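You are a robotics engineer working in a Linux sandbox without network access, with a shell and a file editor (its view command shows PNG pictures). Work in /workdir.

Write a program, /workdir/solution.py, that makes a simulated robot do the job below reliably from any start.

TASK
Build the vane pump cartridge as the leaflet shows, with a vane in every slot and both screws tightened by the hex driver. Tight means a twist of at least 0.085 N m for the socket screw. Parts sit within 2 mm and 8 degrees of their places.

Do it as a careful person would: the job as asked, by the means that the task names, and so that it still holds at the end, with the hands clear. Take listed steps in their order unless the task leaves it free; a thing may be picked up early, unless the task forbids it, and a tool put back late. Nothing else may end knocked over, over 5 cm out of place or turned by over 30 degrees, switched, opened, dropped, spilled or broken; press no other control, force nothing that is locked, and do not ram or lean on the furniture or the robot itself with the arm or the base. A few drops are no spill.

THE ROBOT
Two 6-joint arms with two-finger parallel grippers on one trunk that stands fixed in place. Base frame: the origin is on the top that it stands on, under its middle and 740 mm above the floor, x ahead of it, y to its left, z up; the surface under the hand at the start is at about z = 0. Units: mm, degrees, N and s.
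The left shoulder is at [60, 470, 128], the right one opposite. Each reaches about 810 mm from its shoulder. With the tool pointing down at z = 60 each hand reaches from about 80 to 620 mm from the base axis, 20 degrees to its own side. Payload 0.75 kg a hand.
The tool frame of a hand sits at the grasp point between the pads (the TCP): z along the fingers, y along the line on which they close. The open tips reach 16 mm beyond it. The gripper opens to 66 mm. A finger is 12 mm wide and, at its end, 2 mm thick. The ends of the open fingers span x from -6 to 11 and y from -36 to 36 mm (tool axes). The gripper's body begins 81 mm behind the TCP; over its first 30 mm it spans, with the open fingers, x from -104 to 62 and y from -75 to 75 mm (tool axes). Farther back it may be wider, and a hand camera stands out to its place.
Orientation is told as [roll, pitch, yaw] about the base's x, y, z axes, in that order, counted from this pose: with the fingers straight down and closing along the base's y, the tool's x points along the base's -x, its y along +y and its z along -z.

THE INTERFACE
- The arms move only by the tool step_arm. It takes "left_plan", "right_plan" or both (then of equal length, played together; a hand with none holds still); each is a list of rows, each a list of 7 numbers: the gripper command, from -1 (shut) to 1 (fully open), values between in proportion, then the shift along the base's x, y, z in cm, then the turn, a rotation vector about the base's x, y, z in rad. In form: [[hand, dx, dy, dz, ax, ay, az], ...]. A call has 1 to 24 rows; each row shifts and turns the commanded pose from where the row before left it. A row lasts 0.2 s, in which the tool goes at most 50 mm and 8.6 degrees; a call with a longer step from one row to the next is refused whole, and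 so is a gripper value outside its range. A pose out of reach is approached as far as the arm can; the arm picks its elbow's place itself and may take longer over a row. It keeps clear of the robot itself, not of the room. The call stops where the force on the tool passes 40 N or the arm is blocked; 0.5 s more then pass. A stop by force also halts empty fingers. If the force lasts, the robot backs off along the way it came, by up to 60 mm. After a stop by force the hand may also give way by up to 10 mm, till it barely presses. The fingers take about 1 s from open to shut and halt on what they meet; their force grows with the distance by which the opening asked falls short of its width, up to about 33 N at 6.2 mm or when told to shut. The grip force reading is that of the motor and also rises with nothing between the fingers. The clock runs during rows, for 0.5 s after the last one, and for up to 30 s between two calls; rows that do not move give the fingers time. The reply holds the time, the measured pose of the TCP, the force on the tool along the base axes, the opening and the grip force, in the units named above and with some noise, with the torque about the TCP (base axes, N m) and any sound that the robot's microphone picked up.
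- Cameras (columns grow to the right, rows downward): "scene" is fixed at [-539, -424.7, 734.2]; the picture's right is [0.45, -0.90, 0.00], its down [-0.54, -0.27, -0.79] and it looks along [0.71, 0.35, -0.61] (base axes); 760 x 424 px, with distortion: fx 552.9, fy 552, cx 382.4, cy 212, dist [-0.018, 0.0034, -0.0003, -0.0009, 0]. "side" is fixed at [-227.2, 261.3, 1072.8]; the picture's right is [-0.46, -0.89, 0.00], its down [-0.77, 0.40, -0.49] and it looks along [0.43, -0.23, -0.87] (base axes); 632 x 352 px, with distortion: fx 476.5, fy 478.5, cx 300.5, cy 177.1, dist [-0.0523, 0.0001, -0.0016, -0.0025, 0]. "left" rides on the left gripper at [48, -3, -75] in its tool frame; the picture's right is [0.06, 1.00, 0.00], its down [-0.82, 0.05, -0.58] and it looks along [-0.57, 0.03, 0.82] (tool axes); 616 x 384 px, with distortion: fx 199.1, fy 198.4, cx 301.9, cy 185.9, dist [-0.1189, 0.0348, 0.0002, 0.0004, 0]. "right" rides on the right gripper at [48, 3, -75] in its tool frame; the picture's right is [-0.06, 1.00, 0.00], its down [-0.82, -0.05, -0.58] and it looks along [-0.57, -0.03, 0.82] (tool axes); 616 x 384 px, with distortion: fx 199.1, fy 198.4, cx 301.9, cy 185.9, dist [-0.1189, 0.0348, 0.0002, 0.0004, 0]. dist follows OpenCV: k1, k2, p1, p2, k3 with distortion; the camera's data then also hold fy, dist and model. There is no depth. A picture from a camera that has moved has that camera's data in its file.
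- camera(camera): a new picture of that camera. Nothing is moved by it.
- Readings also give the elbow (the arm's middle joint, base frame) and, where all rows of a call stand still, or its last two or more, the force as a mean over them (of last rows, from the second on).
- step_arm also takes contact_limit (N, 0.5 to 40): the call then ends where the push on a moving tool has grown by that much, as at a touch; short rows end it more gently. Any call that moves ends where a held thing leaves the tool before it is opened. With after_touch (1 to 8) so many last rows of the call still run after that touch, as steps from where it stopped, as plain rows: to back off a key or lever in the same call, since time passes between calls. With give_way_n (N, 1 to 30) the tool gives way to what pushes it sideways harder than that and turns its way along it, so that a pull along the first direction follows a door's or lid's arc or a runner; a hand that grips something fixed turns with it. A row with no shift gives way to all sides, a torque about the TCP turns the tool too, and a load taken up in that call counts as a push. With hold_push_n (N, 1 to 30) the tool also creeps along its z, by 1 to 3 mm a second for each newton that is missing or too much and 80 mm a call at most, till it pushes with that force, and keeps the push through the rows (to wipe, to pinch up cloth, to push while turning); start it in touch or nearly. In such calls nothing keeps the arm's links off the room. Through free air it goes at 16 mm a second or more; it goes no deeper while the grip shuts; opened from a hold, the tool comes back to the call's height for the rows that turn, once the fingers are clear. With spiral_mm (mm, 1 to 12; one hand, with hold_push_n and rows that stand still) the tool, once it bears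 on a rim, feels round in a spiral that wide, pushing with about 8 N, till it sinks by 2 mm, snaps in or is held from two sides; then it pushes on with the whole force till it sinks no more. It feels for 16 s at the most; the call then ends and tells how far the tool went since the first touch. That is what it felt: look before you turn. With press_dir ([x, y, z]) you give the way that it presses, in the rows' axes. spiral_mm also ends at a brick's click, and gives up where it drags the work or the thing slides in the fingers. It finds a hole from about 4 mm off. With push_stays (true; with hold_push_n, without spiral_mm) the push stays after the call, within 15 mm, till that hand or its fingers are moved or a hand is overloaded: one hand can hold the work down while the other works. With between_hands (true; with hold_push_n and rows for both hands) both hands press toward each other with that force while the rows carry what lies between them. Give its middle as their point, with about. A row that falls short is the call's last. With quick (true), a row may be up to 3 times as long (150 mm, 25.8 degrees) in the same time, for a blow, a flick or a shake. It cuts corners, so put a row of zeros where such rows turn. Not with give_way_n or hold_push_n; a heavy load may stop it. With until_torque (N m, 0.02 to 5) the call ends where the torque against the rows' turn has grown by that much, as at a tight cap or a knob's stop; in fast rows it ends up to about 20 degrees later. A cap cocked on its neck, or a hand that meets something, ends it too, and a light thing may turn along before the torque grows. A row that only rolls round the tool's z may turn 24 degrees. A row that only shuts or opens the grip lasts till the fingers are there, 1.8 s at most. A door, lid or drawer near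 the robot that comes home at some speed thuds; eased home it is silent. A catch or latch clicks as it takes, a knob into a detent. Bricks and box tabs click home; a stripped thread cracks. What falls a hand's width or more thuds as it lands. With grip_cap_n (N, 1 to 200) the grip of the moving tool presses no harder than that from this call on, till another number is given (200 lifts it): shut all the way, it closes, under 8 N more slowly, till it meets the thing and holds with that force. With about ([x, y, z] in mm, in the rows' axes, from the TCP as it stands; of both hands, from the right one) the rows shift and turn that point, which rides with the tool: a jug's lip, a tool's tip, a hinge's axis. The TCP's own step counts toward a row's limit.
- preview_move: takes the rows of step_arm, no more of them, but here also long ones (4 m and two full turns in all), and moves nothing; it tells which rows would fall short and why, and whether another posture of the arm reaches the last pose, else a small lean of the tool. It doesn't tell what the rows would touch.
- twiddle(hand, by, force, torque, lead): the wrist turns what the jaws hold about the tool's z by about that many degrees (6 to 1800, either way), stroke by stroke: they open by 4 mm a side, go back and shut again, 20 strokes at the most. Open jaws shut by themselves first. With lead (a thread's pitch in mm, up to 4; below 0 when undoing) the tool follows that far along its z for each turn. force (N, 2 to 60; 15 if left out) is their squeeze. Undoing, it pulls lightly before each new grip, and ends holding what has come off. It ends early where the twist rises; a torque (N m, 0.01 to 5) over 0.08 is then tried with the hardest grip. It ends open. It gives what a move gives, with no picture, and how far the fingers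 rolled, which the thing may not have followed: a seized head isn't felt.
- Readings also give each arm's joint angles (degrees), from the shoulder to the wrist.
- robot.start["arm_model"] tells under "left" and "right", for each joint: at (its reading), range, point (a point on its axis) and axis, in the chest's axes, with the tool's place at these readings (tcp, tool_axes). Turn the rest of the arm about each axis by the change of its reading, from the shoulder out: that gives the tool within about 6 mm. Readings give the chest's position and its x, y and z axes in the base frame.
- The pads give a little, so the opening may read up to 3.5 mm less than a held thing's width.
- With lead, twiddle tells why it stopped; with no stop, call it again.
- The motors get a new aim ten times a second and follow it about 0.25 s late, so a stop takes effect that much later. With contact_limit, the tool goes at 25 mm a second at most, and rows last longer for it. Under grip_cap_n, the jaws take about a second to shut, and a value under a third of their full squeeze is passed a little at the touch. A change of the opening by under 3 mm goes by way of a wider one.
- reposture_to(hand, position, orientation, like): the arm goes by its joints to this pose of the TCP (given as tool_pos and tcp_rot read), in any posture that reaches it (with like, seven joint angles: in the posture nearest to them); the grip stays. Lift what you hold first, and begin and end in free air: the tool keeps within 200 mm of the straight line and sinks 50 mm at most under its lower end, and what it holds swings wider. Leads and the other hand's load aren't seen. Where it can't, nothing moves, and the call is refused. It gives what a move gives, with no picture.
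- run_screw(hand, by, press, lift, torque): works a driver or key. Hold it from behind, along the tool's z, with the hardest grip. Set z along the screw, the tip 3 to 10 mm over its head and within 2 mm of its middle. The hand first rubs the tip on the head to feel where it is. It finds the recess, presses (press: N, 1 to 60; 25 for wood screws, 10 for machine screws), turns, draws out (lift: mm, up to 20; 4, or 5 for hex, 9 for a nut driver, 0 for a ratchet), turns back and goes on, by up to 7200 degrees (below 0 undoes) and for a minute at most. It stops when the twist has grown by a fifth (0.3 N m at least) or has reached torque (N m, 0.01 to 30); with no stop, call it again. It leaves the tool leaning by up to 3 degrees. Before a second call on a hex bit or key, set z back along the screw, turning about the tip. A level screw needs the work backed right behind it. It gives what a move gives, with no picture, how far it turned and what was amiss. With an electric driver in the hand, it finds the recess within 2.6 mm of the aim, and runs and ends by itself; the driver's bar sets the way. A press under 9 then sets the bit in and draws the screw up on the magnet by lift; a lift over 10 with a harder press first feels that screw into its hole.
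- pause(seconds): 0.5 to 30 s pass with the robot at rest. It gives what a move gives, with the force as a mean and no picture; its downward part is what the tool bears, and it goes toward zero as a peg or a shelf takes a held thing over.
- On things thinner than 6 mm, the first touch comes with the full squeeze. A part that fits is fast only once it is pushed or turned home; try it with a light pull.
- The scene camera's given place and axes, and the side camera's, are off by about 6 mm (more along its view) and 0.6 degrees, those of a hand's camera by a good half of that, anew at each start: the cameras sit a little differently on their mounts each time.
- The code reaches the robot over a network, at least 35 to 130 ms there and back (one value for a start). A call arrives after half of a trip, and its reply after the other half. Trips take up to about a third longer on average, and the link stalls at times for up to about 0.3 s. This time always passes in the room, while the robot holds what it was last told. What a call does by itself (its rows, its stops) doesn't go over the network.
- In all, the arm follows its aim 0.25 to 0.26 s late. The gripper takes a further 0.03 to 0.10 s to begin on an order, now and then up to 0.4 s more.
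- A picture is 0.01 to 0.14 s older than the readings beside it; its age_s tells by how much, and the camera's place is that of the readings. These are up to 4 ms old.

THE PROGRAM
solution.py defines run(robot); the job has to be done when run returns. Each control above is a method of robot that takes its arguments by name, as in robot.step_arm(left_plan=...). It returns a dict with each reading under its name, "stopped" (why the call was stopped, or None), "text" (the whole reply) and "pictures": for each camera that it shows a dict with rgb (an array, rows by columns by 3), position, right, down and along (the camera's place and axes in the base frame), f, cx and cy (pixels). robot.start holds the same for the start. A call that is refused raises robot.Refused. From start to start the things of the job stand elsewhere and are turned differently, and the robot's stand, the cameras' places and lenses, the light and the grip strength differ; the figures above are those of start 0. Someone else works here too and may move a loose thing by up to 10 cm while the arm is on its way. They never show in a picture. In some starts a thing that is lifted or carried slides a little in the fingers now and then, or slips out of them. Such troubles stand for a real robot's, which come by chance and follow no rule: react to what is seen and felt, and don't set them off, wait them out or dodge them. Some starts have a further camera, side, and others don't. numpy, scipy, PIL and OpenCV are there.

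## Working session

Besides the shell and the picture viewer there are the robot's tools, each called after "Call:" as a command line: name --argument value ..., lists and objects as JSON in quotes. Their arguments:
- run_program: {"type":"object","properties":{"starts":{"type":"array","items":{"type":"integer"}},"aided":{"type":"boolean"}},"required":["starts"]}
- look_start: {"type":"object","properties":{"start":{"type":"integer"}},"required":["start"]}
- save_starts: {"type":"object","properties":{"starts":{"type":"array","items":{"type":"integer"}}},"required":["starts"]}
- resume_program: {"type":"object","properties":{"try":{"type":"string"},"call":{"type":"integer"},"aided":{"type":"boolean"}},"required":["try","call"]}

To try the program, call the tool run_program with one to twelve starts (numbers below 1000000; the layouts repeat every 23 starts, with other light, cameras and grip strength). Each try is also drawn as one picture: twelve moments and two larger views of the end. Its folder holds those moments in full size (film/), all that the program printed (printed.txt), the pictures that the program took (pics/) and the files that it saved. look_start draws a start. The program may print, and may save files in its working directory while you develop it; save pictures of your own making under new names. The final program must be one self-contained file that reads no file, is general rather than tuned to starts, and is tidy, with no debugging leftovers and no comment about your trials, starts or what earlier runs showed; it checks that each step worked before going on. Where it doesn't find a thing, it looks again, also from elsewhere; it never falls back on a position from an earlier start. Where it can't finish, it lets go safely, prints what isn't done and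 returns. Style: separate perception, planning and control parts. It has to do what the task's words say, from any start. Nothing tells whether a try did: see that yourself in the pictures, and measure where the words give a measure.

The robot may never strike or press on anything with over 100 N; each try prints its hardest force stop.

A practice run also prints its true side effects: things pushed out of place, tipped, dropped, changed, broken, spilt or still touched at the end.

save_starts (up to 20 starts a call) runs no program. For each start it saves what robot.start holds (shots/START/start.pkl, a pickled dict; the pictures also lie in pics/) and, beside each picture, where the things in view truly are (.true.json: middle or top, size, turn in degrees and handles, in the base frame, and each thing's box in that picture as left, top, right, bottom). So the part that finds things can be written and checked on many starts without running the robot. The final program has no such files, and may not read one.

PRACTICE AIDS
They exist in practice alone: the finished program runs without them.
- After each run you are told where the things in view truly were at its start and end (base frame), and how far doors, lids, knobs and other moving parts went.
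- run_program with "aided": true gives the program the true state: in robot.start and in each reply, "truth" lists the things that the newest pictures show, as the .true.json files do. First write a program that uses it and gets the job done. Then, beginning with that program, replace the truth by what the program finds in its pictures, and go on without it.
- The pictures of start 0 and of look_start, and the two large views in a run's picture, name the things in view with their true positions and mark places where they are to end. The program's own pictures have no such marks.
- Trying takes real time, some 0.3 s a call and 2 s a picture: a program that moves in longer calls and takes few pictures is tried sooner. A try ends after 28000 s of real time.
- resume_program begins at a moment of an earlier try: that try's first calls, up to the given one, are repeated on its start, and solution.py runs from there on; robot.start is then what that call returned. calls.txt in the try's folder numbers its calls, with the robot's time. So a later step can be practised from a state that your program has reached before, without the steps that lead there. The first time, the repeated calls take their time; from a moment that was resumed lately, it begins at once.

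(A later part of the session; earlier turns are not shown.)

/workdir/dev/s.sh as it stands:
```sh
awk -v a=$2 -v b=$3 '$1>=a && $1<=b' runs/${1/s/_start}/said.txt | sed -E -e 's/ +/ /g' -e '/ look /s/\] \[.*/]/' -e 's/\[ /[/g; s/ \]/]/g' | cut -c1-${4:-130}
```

```bash
cd /workdir && cat src/g_job.py
```

```text
# ============================================================================
# THE JOB
# ============================================================================

LEAFLET = [("pin", 2), ("rotor", 1), ("cam ring", 1), ("vane", 10), ("top plate", 1), ("screw", 2)]
COVERS = ("cam ring", "top plate")  # these hide the cartridge from the hand that fits them
ATTEMPTS = 8
HOVER = 4.5
DITHER = [polar(0.5 * np.sqrt(max(0, k - 1)), 137.5 * k) for k in range(7)]  # shifts for one try after another
MOST_GRIPS, MOST_STROKES, MOST_MISSES = 6, 30, 7  # for a screw, for a grip, and in a row
DRIVER_PUSH = 5.0  # N
LOOSE_FLOOR = PORT_HEIGHT + SCREW_LENGTH - 1.5  # the height of the bit's tip, pressed into a loose screw
TIGHT_FLOOR = LOOSE_FLOOR - 5.0
THREAD_TURN = 360 * (LOOSE_FLOOR - TIGHT_FLOOR)  # the thread's pitch is 1 mm
TIGHT_LAG = 1.1  # the wrist trails by this much more than in free air under about 0.18 N m


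class Job:
    def __init__(self, robot):
        self.link = Link(robot)
        self.arms = {side: Arm(self.link, side) for side in SHOULDERS}
        self.bench = Bench()
        self.place_of_work = None
        self.missing = []  # things to look for before going on
        self.balked = Counter()  # failed tries at the step in hand, by grip
        self.rolled = [0.0, 0.0]  # how far the driver has turned on each screw
        self.floors = [LOOSE_FLOOR, LOOSE_FLOOR]  # how low the bit last sat in each screw
        self.free_lag = 0.0  # by how much the driver's wrist trails in free air

    # ---- seeing ------------------------------------------------------------

    @staticmethod
    def picture(arm, measure_rod=False):
        """A new picture with the hand masked; it also tells how the hand holds its load."""
        picture = Picture(arm.shoot(), arm.tool @ arm.mount, arm.stance(arm.tool))
        held = arm.held
        picture.hide_fingers(arm.tool, arm.opening + (3 if held and held.name == "hex driver" else 0))
        if held:
            if held.name in DISC_SIZES:
                held.pose, held.measured = held_disc(picture, held.name, held.pose)
            elif held.name == "hex driver" and measure_rod:
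                held.pose, held.measured = held_driver(picture, held.pose)
            picture.held = dict(vars(held))  # dev
            hide_held(picture, held.name, held.pose)
        return picture

    def look(self, arm, name, measure_rod=False):
        """Gives a new picture and the thing's pose in it, or None where it does not show."""
        picture = self.picture(arm, measure_rod)
        before = self.bench.pose(name)
        fit = self.bench.track(picture, name)
        if fit is None:
            return None
        if apart(before, self.bench.pose(name), 25, 12):
            raise Setback(f"the {name} has been moved")
        if name == "port plate" and self.bench.built["rotor"] and not self.bench.built["top plate"]:
            self.bench.track_spin(picture, fit.pose)
        return picture, fit.pose

    def sights(self, arm, name, views, measure_rod=False):
        """Goes through views, given in a thing's frame and easy ones first; yields those that show it."""
        self.bench.places[name].loosen(0.7, 0.7)
        planner, pose, loaded = Planner(self.bench, name), self.bench.pose(name), bool(arm.stance(arm.tool).load)
        tightness = [planner.tightness(arm.side, pose @ view, arm.body, loaded) for view in views]
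        seen = None
        for number in np.argsort(tightness, kind="stable")[:3]:
            if seen and tightness[number] > 0.02:
                break
            for _ in range(3):
                goal = self.goal(arm, name, views[number])
                wary = self.bench.is_strange(arm.stance(goal), name)
                goal = in_reach(arm.side, raised(goal, 12 * wary))
                if norm((goal - arm.tool)[:3, 3]) > 160 or abs(goal - arm.tool)[2, 3] > 70:
                    self.travel(arm, raised(goal, 14))
                arm.settle(goal, 2.5, 3)
                seen = self.look(arm, name, measure_rod)
                if not seen or not (wary or apart(goal, self.goal(arm, name, views[number]), 6, 3)):
                    break
            if seen:
                yield seen

    def sight(self, arm, name, views, wanted=1, measure_rod=False):
        """Looks at a thing till it has shown in enough of the views."""
        if not list(itertools.islice(self.sights(arm, name, views, measure_rod), wanted)):
            raise Lost(name)

    def view_from(self, arm, pose):
        self.travel(arm, pose)
        if not arm.held and arm.opening < FULL_OPENING - 2:
            arm.grip(FULL_OPENING)
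        return self.picture(arm)

    def calibrate(self):
        """Finds where each camera sits on its hand."""
        for arm in self.arms.values():
            arm.follow([in_reach(arm.side, raised(arm.aim, max(0, 225 - arm.aim[2, 3]))), survey_poses(arm.side)[0]])
        for arm in self.arms.values():
            for pose in survey_poses(arm.side):
                self.travel(arm, pose)
                shots = []
                for opening in (FULL_OPENING, 20):
                    arm.grip(opening)
                    shots.append((arm.shoot(), arm.opening))
                mount = fit_mount(arm.side, shots)
                if mount is not None:
                    arm.mount = mount
                    break
            else:
                raise Trouble(f"the {arm.side} camera does not show its fingers")

    def survey(self, names=THINGS):
        """Looks over the whole bench for things, and again from elsewhere for those not found."""
        for second_round in (False, True):
            pictures = [self.view_from(arm, pose) for arm in self.arms.values()
                        for pose in survey_poses(arm.side, second_round)]
            names = [name for name in names if not self.bench.find(pictures, name)]
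            if not names:
                return
        raise Trouble(f"the {names[0]} is nowhere to be seen")

    def search(self, name):
        """Looks for a thing from above its last place, then all over the bench."""
        pose = self.bench.pose(name)
        arm = self.holder() or self.arms[nearest_side(pose)]
        planner, views = Planner(self.bench), search_poses(arm.side, pose, self.bench.has_fallen(name))
        for view in sorted(views, key=lambda view: planner.tightness(arm.side, view, hand_points(FULL_OPENING)))[:2]:
            if self.bench.find([self.view_from(arm, view)], name):
                return
        if self.bench.has_fallen(name):
            self.bench.places[name] = Place(flattened(pose))
        self.survey([name])

    # ---- moving ------------------------------------------------------------

    def holder(self):
        return next((arm for arm in self.arms.values() if arm.held), None)

    def park(self, arm):
        if abs(arm.tool[1, 3]) < 320 or arm.tool[2, 3] < 190:
            self.move(arm, rest_pose(arm.side))

    def move(self, arm, goal):
        sag = 7 if arm.stance(goal).load else 0
        arm.follow([raised(pose, sag) for pose in Planner(self.bench).way(arm.side, arm.tool, goal, arm.body)])

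    def travel(self, arm, goal):
        """Moves an arm, once the other one is out of its way."""
        for other in self.arms.values():
            if other is not arm:
                self.park(other)
        self.move(arm, goal)

    def goal(self, arm, name, local):
        """What the arm must read to stand at a pose that is given in a thing's frame."""
        tool = self.bench.places[name].pose @ local
        for _ in range(2):
            tool = self.bench.expect(arm.stance(tool), name)[0] @ local
        return tool

    def costs(self, arm, name, options, opening, taken=None):
        """How awkward each tool pose, given in a thing's frame, is for the arm."""
        planner, body, pose = Planner(self.bench, name, taken), hand_points(opening), self.bench.pose(name)
        return np.array([planner.cost(arm.side, pose @ local, body)
                         + 0.01 * abs(swing(arm.side, arm.tool, pose @ local))
                         + (view_cost(local) if name == "port plate" else 0) for local in options])

    # ---- taking and putting --------------------------------------------------

    def choose_grip(self, kind, source, socket, later_seats):
        """The handiest arm and grip for taking a part, and for fitting it in one of its seats."""
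        handling = HANDLING[kind]
        grips, options = handling.grips + handling.spare_grips, []
        for arm in self.arms.values():
            costs = self.costs(arm, source, [socket @ grip for grip in grips], handling.opening)
            costs += 25 * (arm.side != nearest_side(self.bench.pose(source)))
            costs[len(handling.grips):] += 12
            for number, (cost, grip) in enumerate(zip(costs, grips)):
                if later_seats and cost < NO_WAY:
                    ends = [raised(seat, handling.mouth - handling.plunge) @ grip for seat in later_seats]
                    cost += self.costs(arm, "port plate", ends, handling.opening, kind).min()
                options.append((cost + 15 * self.balked[kind, arm.side, number], arm.side, number))
        cost, side, number = min(options)
        say(' TAKE', kind, side, number, round(cost))  # dev
        if cost >= NO_WAY:
            raise Trouble(f"the {kind} is out of reach")
        self.balked[kind, side, number] += 1
        return self.arms[side], grips[number]

    def grasp(self, kind, source, socket, later_seats=()):
        """Shuts the fingers of a hand on a part that stands at a pose in a thing; gives that arm."""
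        handling = HANDLING[kind]
        arm, grip = self.choose_grip(kind, source, socket, later_seats)
        clear = handling.height - carried(grip, (TIP_X, 0, TIP_Z))[2]
        view = raised(socket @ grip, clear + 10)
        arm.asked_opening = max(handling.opening, 50)
        self.travel(arm, self.goal(arm, source, raised(view, 14)))
        self.sight(arm, source, [view, shifted(raised(view, 20), 25, 0)])
        arm.asked_opening = handling.opening
        lined_up = arm.settle(self.goal(arm, source, raised(view, -6)), 1.0)
        goal = self.goal(arm, source, socket @ grip)
        if lined_up or not apart(arm.tool, self.goal(arm, source, raised(view, -6)), 3, 3):
            arm.settle(goal, 0.6, 12)
        if norm(step_between(arm.tool, goal)[:3]) < 3.5:
            arm.grip(0)
        say('  gripped', arm.opening, arm.reading('grip_force'), step_between(goal, arm.tool))  # dev
        self.bench.places[source].loosen(1.5, 1.5)
        if arm.asked_opening or not handling.widths[0] < arm.opening < handling.widths[1]:
            arm.grip(handling.opening)
            arm.rise(clear + 20)
            raise Setback(f"the fingers missed the {kind}")
        slip = step_between(inv(grip), inv(arm.tool) @ goal @ inv(grip)) * (1, 0, 1, 0, 1, 0)
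        arm.held = Held(kind, nudged(inv(grip), slip), arm.opening,
                        self.bench.homes[kind] if kind == source else socket)
        self.balked.clear()
        return arm

    def take(self, kind, later_seats=()):
        """Picks up a part, unless a hand holds it already; gives the arm that holds it."""
        if self.holder():
            return self.holder()
        if kind in DISC_SIZES:
            arm = self.grasp(kind, kind, np.eye(4), later_seats)
            del self.bench.places[kind]
            arm.rise(20, 6)
            return arm
        arm = self.grasp(kind, STOCKED_IN[kind], self.bench.stock[kind][0])
        try:
            arm.rise(HANDLING[kind].drawn + 20, 6)
        except Dropped as dropped:
            raise Setback(f"the {kind} did not come out of its block") from dropped
        self.bench.stock[kind].pop(0)
        return arm

    @staticmethod
    def let_go(arm, kind):
        handling = HANDLING[kind]
        arm.grip(min(handling.opening, arm.opening + 10))
        arm.rise(handling.height - carried(handling.grips[0], (0, 0, TIP_Z))[2] + 32)
        arm.grip(FULL_OPENING)

    def insert(self, arm, target, options):
        """Leads the held part into the handiest of its seats and lets go; gives that seat."""
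        kind, handling = arm.held.name, HANDLING[arm.held.name]
        mouth, plunge = ((handling.mouth, handling.plunge) if target == "port plate"
                         else (handling.drawn, handling.drawn - 1))
        costs = self.costs(arm, target, [raised(seat, mouth - plunge) @ inv(arm.held.pose) for seat in options],
                           handling.opening)
        say(' INSERT', kind, round(costs.min()))  # dev
        if costs.min() >= NO_WAY:
            raise Trouble(f"the place for the {kind} is out of reach")
        seat = options[costs.argmin()]

        def above(height, back=0.0, aside=0.0):
            return shifted(raised(seat, mouth + height) @ inv(arm.held.pose), back, aside)

        self.travel(arm, self.goal(arm, target, above(26)))
        sabotage(self, arm, kind)  # dev
        for shift in DITHER:
            if kind in COVERS:
                self.sight(arm, target, [above(24, *way) for way in side_views(arm.held.pose)], wanted=2)
                arm.settle(self.goal(arm, target, above(18)), 2.5, 3)
            else:
                if kind == "hex driver":
                    self.sight(arm, target, [above(20, 20)], measure_rod=True)
                self.sight(arm, target, [above(10), above(20, 40)])
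            goal = upright(*shift) @ self.goal(arm, target, above(HOVER))
            goal = upright(*BIAS.pop(kind, (0, 0))) @ goal  # dev
            lined_up = arm.settle(goal, 0.45, 14) or not apart(goal @ arm.held.pose, arm.tool @ arm.held.pose, 1.5, 2)
            way, hover, up = arm.tool[2, 3] - goal[2, 3] + HOVER + plunge, arm.aim, (goal @ arm.held.pose)[:3, 2]
            self.bench.places[target].loosen(1.5, 2)
            if lined_up and arm.lower(way, handling.overdrive, up) > way - 3 and self.hangs_level(arm):
                self.let_go(arm, kind)
                return seat
            say('  MISSED', kind, lined_up)  # dev
            note(self.picture(arm), [], 'missed')  # dev
            arm.rise(hover[2, 3] + 20 - arm.aim[2, 3])
            if kind in DISC_SIZES and arm.held.is_awry:
                break
        if kind in DISC_SIZES:
            self.put_back()
        raise Setback(f"the {kind} does not go in")

    def hangs_level(self, arm):
        """Tells that a disc has not tipped in the fingers, as it does when it lands on a pin."""
        if arm.held.name not in COVERS:
            return True
        before, showed = arm.held.pose, arm.held.measured
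        self.picture(arm)
        change = step_between(before, arm.held.pose)
        return (arm.held.measured or not showed) and norm(change[3:5]) < 4 and change[2] > -3

    def set_down(self, arm, spot):
        """Stands the held disc on the bench."""
        kind, grip = arm.held.name, inv(arm.held.pose)
        self.travel(arm, raised(spot, 30) @ grip)
        self.bench.places[kind] = Place(spot, np.square([6.0, 4.0]))
        arm.settle(self.goal(arm, kind, raised(grip, 20)), 2.5, 3)
        arm.lower(45, HANDLING[kind].overdrive)
        self.let_go(arm, kind)
        self.sight(arm, kind, [raised(grip, 45)])

    def put_back(self):
        """Returns what a hand holds to where it was taken from."""
        arm = self.holder()
        if arm and arm.held.name in DISC_SIZES:
            self.set_down(arm, arm.held.origin)
        elif arm:
            kind, socket = arm.held.name, arm.held.origin
            turns = (0, 180) if kind == "vane" else ALL_ROUND
            self.insert(arm, STOCKED_IN[kind], [socket @ upright(yaw=turn) for turn in turns])
            self.bench.stock[kind].insert(0, socket)

    def place_plate(self):
        """Stands the port plate where both arms can work on it."""
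        self.put_back()
        spot = work_spot(self.bench)
        say(' spot', self.bench.pose('port plate')[:2, 3], spot[:2, 3])  # dev
        if apart(spot, self.bench.pose("port plate"), 1, 1):
            arm = self.take("port plate")
            planner, grip = Planner(self.bench), inv(arm.held.pose)
            self.set_down(arm, min((spot, turned(spot, 180)),
                                   key=lambda pose: planner.cost(arm.side, pose @ grip, arm.body)
                                   + 0.1 * abs(swing(arm.side, arm.tool, pose @ grip))))
        self.place_of_work = self.bench.pose("port plate")

    def slide(self, name, kind, sockets, spot):
        """Slides a thing to a spot by one of the parts that stand in it."""
        pose, planner = self.bench.pose(name), Planner(self.bench, name)
        say(' SLIDE', name, step_between(pose, spot))  # dev
        socket = min(sockets, key=lambda socket: 0.05 * abs(socket[0, 3]) + sum(
            taking_cost(planner, nearest_side(pose), kind, end @ socket) for end in (pose, spot)))
        arm = self.grasp(kind, name, socket)
        local, arm.held = socket @ inv(arm.held.pose), None
        start = self.goal(arm, name, local)
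        self.bench.places[name] = Place(spot, np.square([8.0, 10.0]))
        end = nudged(arm.aim, step_between(start, self.goal(arm, name, local)))
        arm.play(glide(arm.side, raised(arm.aim, -2), raised(end, -2), 4))
        self.let_go(arm, kind)
        self.sight(arm, name, [raised(local, 40)])

    def ready_cartridge(self):
        """Draws the cartridge back to the place of work if it has been moved from there."""
        built, pose = self.bench.built, self.bench.pose("port plate")
        turn = wrapped(yaw_of(self.place_of_work) - yaw_of(pose), 180) if built["top plate"] else 0
        spot = upright(*self.place_of_work[:3, 3], yaw_of(pose) + turn)
        if apart(spot, pose, 30, 25):
            self.put_back()
            if built["top plate"]:
                self.slide("port plate", "top plate", built["top plate"], spot)
            elif built["rotor"]:
                leading = min(built["pin"], key=lambda seat: norm((pose @ seat - spot)[:2, 3]))
                self.slide("port plate", "pin", [raised(leading, 6)], spot)
            else:
                self.slide("port plate", "port plate", [np.eye(4)], spot)

    def ready_tray(self):
        """Brings the vane block where a hand has room over it, and home again with its last vane."""
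        home, pose, stock = self.bench.homes["vane block"], self.bench.pose("vane block"), self.bench.stock["vane"]
        planner, side = Planner(self.bench, "vane block"), nearest_side(pose)
        stock.sort(key=lambda socket: -taking_cost(planner, side, "vane", home @ socket))
        urge = 15 * max(0, sum(self.balked.values()) - 1)
        if len(stock) == 1 and apart(home, pose, 30, 20):
            self.slide("vane block", "vane", stock, home)
        elif taking_cost(planner, side, "vane", pose @ stock[0]) + urge > 14:
            spot = tray_spot(self.bench, urge)
            if apart(spot, pose, 1, 1):
                self.slide("vane block", "vane", stock, spot)

    # ---- building ------------------------------------------------------------

    def fit_part(self, kind, number):
        bench = self.bench
        if len(bench.built[kind]) <= number:
            options = seats(bench, kind, number)
            if bench.has_fallen(kind) and offset(bench.pose(kind), bench.pose("port plate") @ options[0]) < 5:
                del bench.places[kind]
                bench.built[kind].append(options[0])
            else:
                self.ready_cartridge()
                if kind == "vane" and not self.holder():
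                    self.ready_tray()
                arm = self.take(kind, options)
                bench.built[kind].append(self.insert(arm, "port plate", seats(bench, kind, number)))
        self.inspect(kind)

    def inspect(self, kind):
        """Checks by eye that the parts of a kind sit in their seats; one that does not is pressed home."""
        bench, plate = self.bench, None
        arm = min(self.arms.values(), key=lambda arm: norm((arm.tool - bench.pose("port plate"))[:3, 3]))
        doubtful = range(len(bench.built[kind]))
        for pressed in (False, True):
            for picture, plate in self.sights(arm, "port plate", inspection_views(bench, arm.tool)):
                doubtful = [number for number in doubtful
                            if not shows_at(picture, kind, plate @ seats(bench, kind, number)[0])]
                if kind in DOUBT and not pressed: doubtful = [len(bench.built[kind]) - 1]  # dev
                if not doubtful:
                    return
                say('  DOUBT', kind, doubtful)  # dev
            if not pressed:
                self.press_home(arm, kind, seats(bench, kind, doubtful[-1])[0])
        raise Lost("port plate") if plate is None else Trouble(f"a {kind} is not in its seat")

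    def press_home(self, arm, kind, seat):
        """Presses a part down with the shut fingertips."""
        arm.grip(0)
        for point in press_points(kind):
            options = [seat @ point @ grip for grip in grip_poses(0, range(0, 360, 90))]
            local = options[self.costs(arm, "port plate", options, 0).argmin()]
            self.travel(arm, self.goal(arm, "port plate", raised(local, 44)))
            arm.settle(self.goal(arm, "port plate", raised(local, 30)), 1.0)
            arm.lower(32, 5)
            arm.rise(46)
        arm.grip(FULL_OPENING)

    # ---- tightening ----------------------------------------------------------

    def stroke_start(self, arm, number):
        """The tool's yaw on the cartridge that leaves the wrist a long way to roll, and a good view."""
        hole, plate = SCREW_HOLES[number], self.bench.pose("port plate")
        planner, body = Planner(self.bench, "port plate"), hand_points(arm.opening)
        tools = {yaw: plate @ upright(*hole, STACK_TOP + 5, yaw) @ DOWN @ frame(-arm.held.pose[:3, 3])
                 for yaw in range(0, 360, 15)}
        free = {yaw: joint_room(arm.side, tool) > 12 and planner.room(tool, body) > 12 for yaw, tool in tools.items()}

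        def length(yaw):
            return 15 * (sum(1 for _ in itertools.takewhile(free.get, (yaw - np.arange(0, 316, 15)) % 360)) - 1)

        yaw = max((yaw for yaw in tools if abs(wrapped(yaw - bearing(hole))) < 100), key=length)
        return yaw, length(yaw)

    def stroke(self, arm, number, length, lowest):
        """Presses the bit into the screw and turns it; tells whether the screw stood against that.

        It ends early if the tool sinks under lowest, as it does when the bit slips off the head.
        """
        arm.push(DRIVER_PUSH)
        zs = [arm.tool[:3, 3]] * 2; lags = [(0, 0)]  # dev
        done, lag = 0, 0.0
        while done < length and lag < TIGHT_LAG and arm.tool[2, 3] > lowest:
            near_seat = self.rolled[number] > THREAD_TURN - 120
            angle = min(length - done, 6 if lag > TIGHT_LAG / 2 else 14 if near_seat else 74)
            lag = arm.roll(angle, hold_push_n=DRIVER_PUSH) - self.free_lag
            lags.append((lag, arm.reading('ft_torque')[2])); zs.append(arm.tool[:3, 3])  # dev
            done += angle
            self.rolled[number] += angle
        say('  STROKE', self.rolled[number], arm.held.pose[:3, 3].round(1), 'dz', (np.array(zs)[1:, 2] - zs[0][2]).round(1)[[0, len(zs) // 2 - 1, -1]], 'lag', np.array(lags)[-4:].T.round(2).tolist(), screws())  # dev
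        arm.roll(-2 - 5 * np.clip(lag, 0, 3))
        return lag >= TIGHT_LAG

    def drive(self, arm, number):
        """Turns a screw down, stroke by stroke; tells whether it lies low and has twice stood against the wrist."""
        hole = SCREW_HOLES[number]
        yaw, length = self.stroke_start(arm, number)

        def bit_at(height, aside=0.0):
            tip = upright(*polar(norm(hole) + aside, bearing(hole)), height, yaw)
            return tip @ DOWN @ frame(-arm.held.pose[:3, 3])

        floor, trim, stands, misses = self.floors[number], np.zeros(2), 0, 0
        self.travel(arm, self.goal(arm, "port plate", bit_at(floor + 30, DRIVER_ASIDE)))
        arm.renew_command()
        self.free_lag = np.mean([arm.roll(14) for _ in range(4)])
        arm.roll(-56)
        say(' TIGHTEN', number, yaw, length, 'free %.2f' % self.free_lag)  # dev
        for _ in range(MOST_STROKES):
            arm.visit += 1
            self.sight(arm, "port plate", [bit_at(floor + 22, DRIVER_ASIDE)], measure_rod=True)
            if arm.held.is_awry or misses == MOST_MISSES:
                break
            if misses or self.rolled[number] + length > THREAD_TURN:
                self.sight(arm, "port plate", [bit_at(floor + 12)])
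            shift = DITHER[misses]
            goal = upright(*trim + shift) @ self.goal(arm, "port plate", bit_at(floor + 8))
            arm.settle(goal, 0.5, 14)
            start_roll = joint_angles(arm.side, arm.sent)[5]
            stood = self.stroke(arm, number, length, goal[2, 3] - 8 - 4.5)
            reached = floor + 8 + arm.tool[2, 3] - goal[2, 3]
            say('   reached %.1f' % reached, step_between(goal, arm.tool)[:2], 'misses', misses, 'floor %.1f' % floor)  # dev
            arm.draw_back(max(20, floor + 20 - reached))
            arm.roll(start_roll - joint_angles(arm.side, arm.sent)[5])
            self.bench.places["port plate"].loosen(*((2, 3) if stood else (0.5, 0.5)))
            if stood or floor - 2.2 < reached < floor + 1.8:
                stands = stands + 1 if stood and reached < LOOSE_FLOOR - 2 else 0
                trim, misses = trim + shift / 2, 0
            else:
                misses += 1
            floor = np.clip(floor + np.clip(reached - floor, -1.5, 0.7), TIGHT_FLOOR, LOOSE_FLOOR)
            if not misses:
                self.floors[number] = floor
            if stands == 2:
                break
        return stands == 2

    def tighten(self, number):
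        """Drives a screw home, taking the driver anew whenever it sits badly in the fingers."""
        for _ in range(MOST_GRIPS):
            self.ready_cartridge()
            if self.drive(self.take("hex driver"), number):
                return
            say('  SETBACK regrip')  # dev
            self.put_back()
        raise Trouble("a screw does not get tight")

    def return_driver(self):
        self.put_back()
        pose = self.bench.pose("screw block")
        arm = self.arms[nearest_side(pose)]
        for view in search_poses(arm.side, pose, False)[:3]:
            picture = self.view_from(arm, view)
            fit = self.bench.track(picture, "screw block")
            if fit and shows_at(picture, "hex driver", fit.pose @ DRIVER_SOCKET):
                return
        raise Trouble("the driver does not show in its holder")

    # ---- the whole -----------------------------------------------------------

    def steps(self):
        return ([("find the cameras' places", self.calibrate), ("find the parts", self.survey),
                 ("stand the port plate in reach", self.place_plate)]
                + [(f"fit {kind} {number + 1} of {count}", partial(self.fit_part, kind, number))
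                   for kind, count in LEAFLET for number in range(count)]
                + [(f"tighten screw {number + 1}", partial(self.tighten, number)) for number in range(2)]
                + [("put the driver back", self.return_driver), ("bring the hands clear", self.withdraw)])

    def persist(self, step):
        """Does a step, starting it afresh after each setback."""
        reason = None
        for _ in range(ATTEMPTS):
            try:
                while self.missing:
                    self.search(self.missing[0])
                    self.missing.pop(0)
                return step()
            except Dropped as dropped:
                say('  DROPPED', dropped)  # dev
                kind, pose = dropped.args
                reason = f"the {kind} slipped out of the fingers"
                if kind not in DISC_SIZES:
                    raise Trouble(reason) from dropped
                self.bench.places[kind] = Place(flattened(pose), fallen=True)
                self.missing.append(kind)
            except Lost as lost:
                say('  LOST', lost)  # dev
                reason = f"the {lost} does not show where it was found"
                self.missing.append(str(lost))
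            except Setback as setback:
                say('  SETBACK', setback)  # dev
                reason = str(setback)
        raise Trouble(reason)

    def withdraw(self):
        for arm in self.arms.values():
            self.park(arm)

    def lay_down(self):
        """Lowers what a hand still holds till it is borne, and lets go of it there."""
        arm = self.holder()
        if arm:
            arm.lower(arm.tool[2, 3], HANDLING[arm.held.name].overdrive)
            self.let_go(arm, arm.held.name)

    def give_up(self):
        for step in (self.put_back, self.lay_down, self.withdraw):
            with suppress(Trouble, Setback):
                step()


def run(robot):
    job = Job(robot)
    steps = job.steps()
    for number, (_, step) in enumerate(steps):
        try:
            job.persist(step)
        except (Trouble, np.linalg.LinAlgError) as trouble:
            print(f"Stopped: {trouble}. Not done: {'; '.join(words for words, _ in steps[number:])}.")
            job.give_up()
            return
    print("The cartridge is built, both screws are tight and the driver is back in its holder.")
```

```bash
cd /workdir && bash dev/s.sh 035s27 440 595 220 | head -200
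```

```text
 443 settled 2 [-1.12 -1.75 -0.94 -0.01 -0.12 0.13]
 444 look port plate 259 322 [0.12 -0.37 -0.12 0.15 0.12 -0.39]
 444 spin -1.7 132 160
 444 == step 17 fit top plate 1 of 1 t 695.4
 444 TAKE top plate left 6 4
 448 settled 1 [0.01 -0.45 -0.61 0.06 -0.07 0.01]
 449 look top plate 191 250 [-1.07 -2.54 1.84 0.63 -0.51 -0.25]
 450 settled 1 [0.64 0.13 0.31 -0.01 -0. 0.1]
 453 settled 3 [0.39 0.23 0.25 -0. -0.08 -0.01]
 454 gripped 35.5 25.9 [-0.37 0.47 -1.05 0.12 -0. 0.01]
 455 INSERT top plate 2
 457 settled 1 [0.06 1.36 1.02 0.05 -0.18 0.07]
 458 held top plate 154 199 [0.07 -0. -0.29 0.1 0.26 0.27]
 458 look port plate 159 206 [15.04 -6.66 -0.98 -0.11 -0.08 -0.5]
 458 spin -1.7 122 131
 459 settled 1 [-1.18 0.17 0.91 0.21 -0.33 -0.2]
 460 held top plate 160 200 [-0.09 0.04 0.1 0.08 -0.02 0.16]
 460 look port plate 201 250 [-0.27 0.52 -0.11 0.14 0.09 -0.]
 460 spin -1.7 145 160
 461 settled 1 [0.98 0.21 -2.08 -0.07 -0.13 0.02]
 462 held top plate 160 200 [0.1 -0.01 -0.1 0.02 0.05 0.06]
 462 look port plate 154 207 [0.36 -0.25 0.79 -0.32 -0.06 0.07]
 462 spin -1.8 112 119
 463 settled 1 [0.77 -1.29 -1.03 -0.04 0.32 0.3]
 464 settled 1 [0.24 0.1 0.22 -0.06 0.07 -0.03]
 466 lowered 14.3 13.8 14.0 [0.2, -0.4, 1.3]
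 467 held top plate 161 199 [-0.2 0.11 0.24 -0.14 -0.23 -0.82]
 471 settled 1 [-0.92 -0.28 2.04 0.27 -0.02 0.04]
 472 look port plate 210 279 [0.3 0.26 -0.39 0.69 -0.2 0.24]
 472 == step 18 fit screw 1 of 2 t 741.3
 472 TAKE screw right 10 3
 476 settled 1 [-0.74 -1.19 0.09 0.37 -0.04 0.01]
 477 look screw block 126 132 [0.44 -0.11 -0.37 0.17 -0.11 -0.02]
 479 settled 2 [0.11 -0.02 -0.56 -0.03 0.08 -0.26]
 480 settled 1 [0.56 -0.11 0.97 0.09 -0.2 0.25]
 481 gripped 8.5 25.7 [-0.49 0.04 -1.48 0. 0.17 -0.15]
 482 INSERT screw 7
 484 settled 1 [0.14 -2.09 -3.28 -0.31 0.14 0.09]
 485 look port plate 96 165 [-14.86 7.51 -1.48 0.02 0.21 1.55]
 486 settled 1 [-0.07 1.1 2.06 0.25 -0.08 0.2]
 487 look port plate 116 160 [-0.45 -0.16 0.5 -0.24 -0.56 -0.77]
 491 settled 4 [0.28 0.3 0.7 -0.29 -0.04 -0.25]
 493 lowered 32.8 4.3 10.6 [-0.7, 9.8, 12.6]
 493 MISSED screw True
 496 settled 1 [-1.36 0.11 1.68 -0.07 0.01 0.32]
 497 look port plate 116 167 [-0.29 -0.1 -0.08 -0.2 -0.32 -0.73]
 506 settled 9 [-0.22 0.44 0.96 -0.01 -0.02 -0.01]
 508 lowered 32.5 3.8 10.4 [-0.1, -7.7, 5.6]
 508 MISSED screw True
 511 settled 1 [-0.69 0. 1.74 0.01 0.08 -0.06]
 512 look port plate 116 166 [0.17 -0.24 0.2 -0.12 -0.3 -0.]
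 514 settled 2 [-0.39 -0.27 1.39 -0.45 -0.02 0.38]
 516 lowered 32.1 4.0 10.6 [-0.6, 5.7, 11.6]
 516 MISSED screw True
 519 settled 1 [-0.21 0.43 1.87 -0.01 0.09 -0.15]
 520 look port plate 116 162 [-0.02 0.08 0.1 -0.29 -0.25 -0.4]
 521 settled 1 [0.17 -0.31 0.41 -0.09 0.04 -0.05]
 523 lowered 33.1 5.9 12.2 [-1.9, -0.1, 10.0]
 523 MISSED screw True
 526 settled 1 [-1.21 1.05 1.5 0.12 0.09 -0.19]
 527 look port plate 108 162 [0.11 -0.22 0.08 -0.2 -0.19 0.08]
 537 settled 10 [-0.77 0.47 0.82 -0.15 0.01 0.16]
 539 lowered 32.7 5.7 12.4 [-1.4, -2.9, 9.0]
 539 MISSED screw True
 542 settled 1 [-0.07 0.46 2. -0.03 0.08 -0.18]
 543 look port plate 113 163 [-0.23 -0. -0.05 -0.15 -0.16 -0.2]
 545 settled 2 [-0.15 -0.28 0.71 0.14 0.02 -0.08]
 548 lowered 32.8 9.3 15.6 [-0.9, 4.7, 9.5]
 548 MISSED screw True
 551 settled 1 [-2.57 0.12 1.7 -0.33 0.22 0.34]
 552 look port plate 120 167 [0.18 0.28 0.05 -0.04 -0.14 0.18]
 553 settled 1 [-0.07 -0.26 -0.89 -0.07 0.04 -0.3]
 560 lowered 34.4 34.3 35.9 [-4.2, 0.2, 5.6]
 564 settled 1 [-0.4 1.14 3.13 0.19 -0.12 0.1]
 565 look port plate 232 278 [2.55 -0.59 0.31 0.33 0.22 0.34]
 565 DOUBT screw [0]
 566 settled 1 [2.06 -0.73 0.27 0.03 -0.08 -0.16]
 567 look port plate 207 267 [0.29 -0.3 -0.37 0.33 0.22 -0.01]
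 567 DOUBT screw [0]
 568 settled 1 [-1.47 -0.07 0.71 0.01 0. 0.21]
 569 look port plate 230 268 [-0.04 0.43 0.42 0.29 0.23 -0.01]
 569 DOUBT screw [0]
 574 settled 2 [0.55 0.94 0.58 -0.27 0.03 -0.16]
 580 lowered 32 32.2 33.9 [-0.3, -1.2, 2.6]
 583 settled 1 [-1.5 0.35 3.6 0.22 0.04 0.06]
 584 look port plate 240 279 [-0.08 -0.83 -0.66 0.07 -0.09 0.02]
 585 settled 1 [-1.49 1.15 1.18 0.12 -0.08 -0.22]
 586 look port plate 240 279 [0.09 -0.09 0.05 0.25 -0.1 -0.1]
 586 DOUBT screw [0]
 588 settled 2 [-0.33 -1.36 -0.07 -0.12 0.03 -0.14]
 589 look port plate 225 268 [0.01 0.49 -0.14 -0.07 0.33 0.11]
 589 DOUBT screw [0]
 590 settled 1 [-0.47 0.53 0.36 0.03 0. 0.02]
 591 look port plate 200 261 [0.31 -0.04 0.5 0.33 -0.07 -0.02]
 591 DOUBT screw [0]
 591 Traceback (most recent call last):
```

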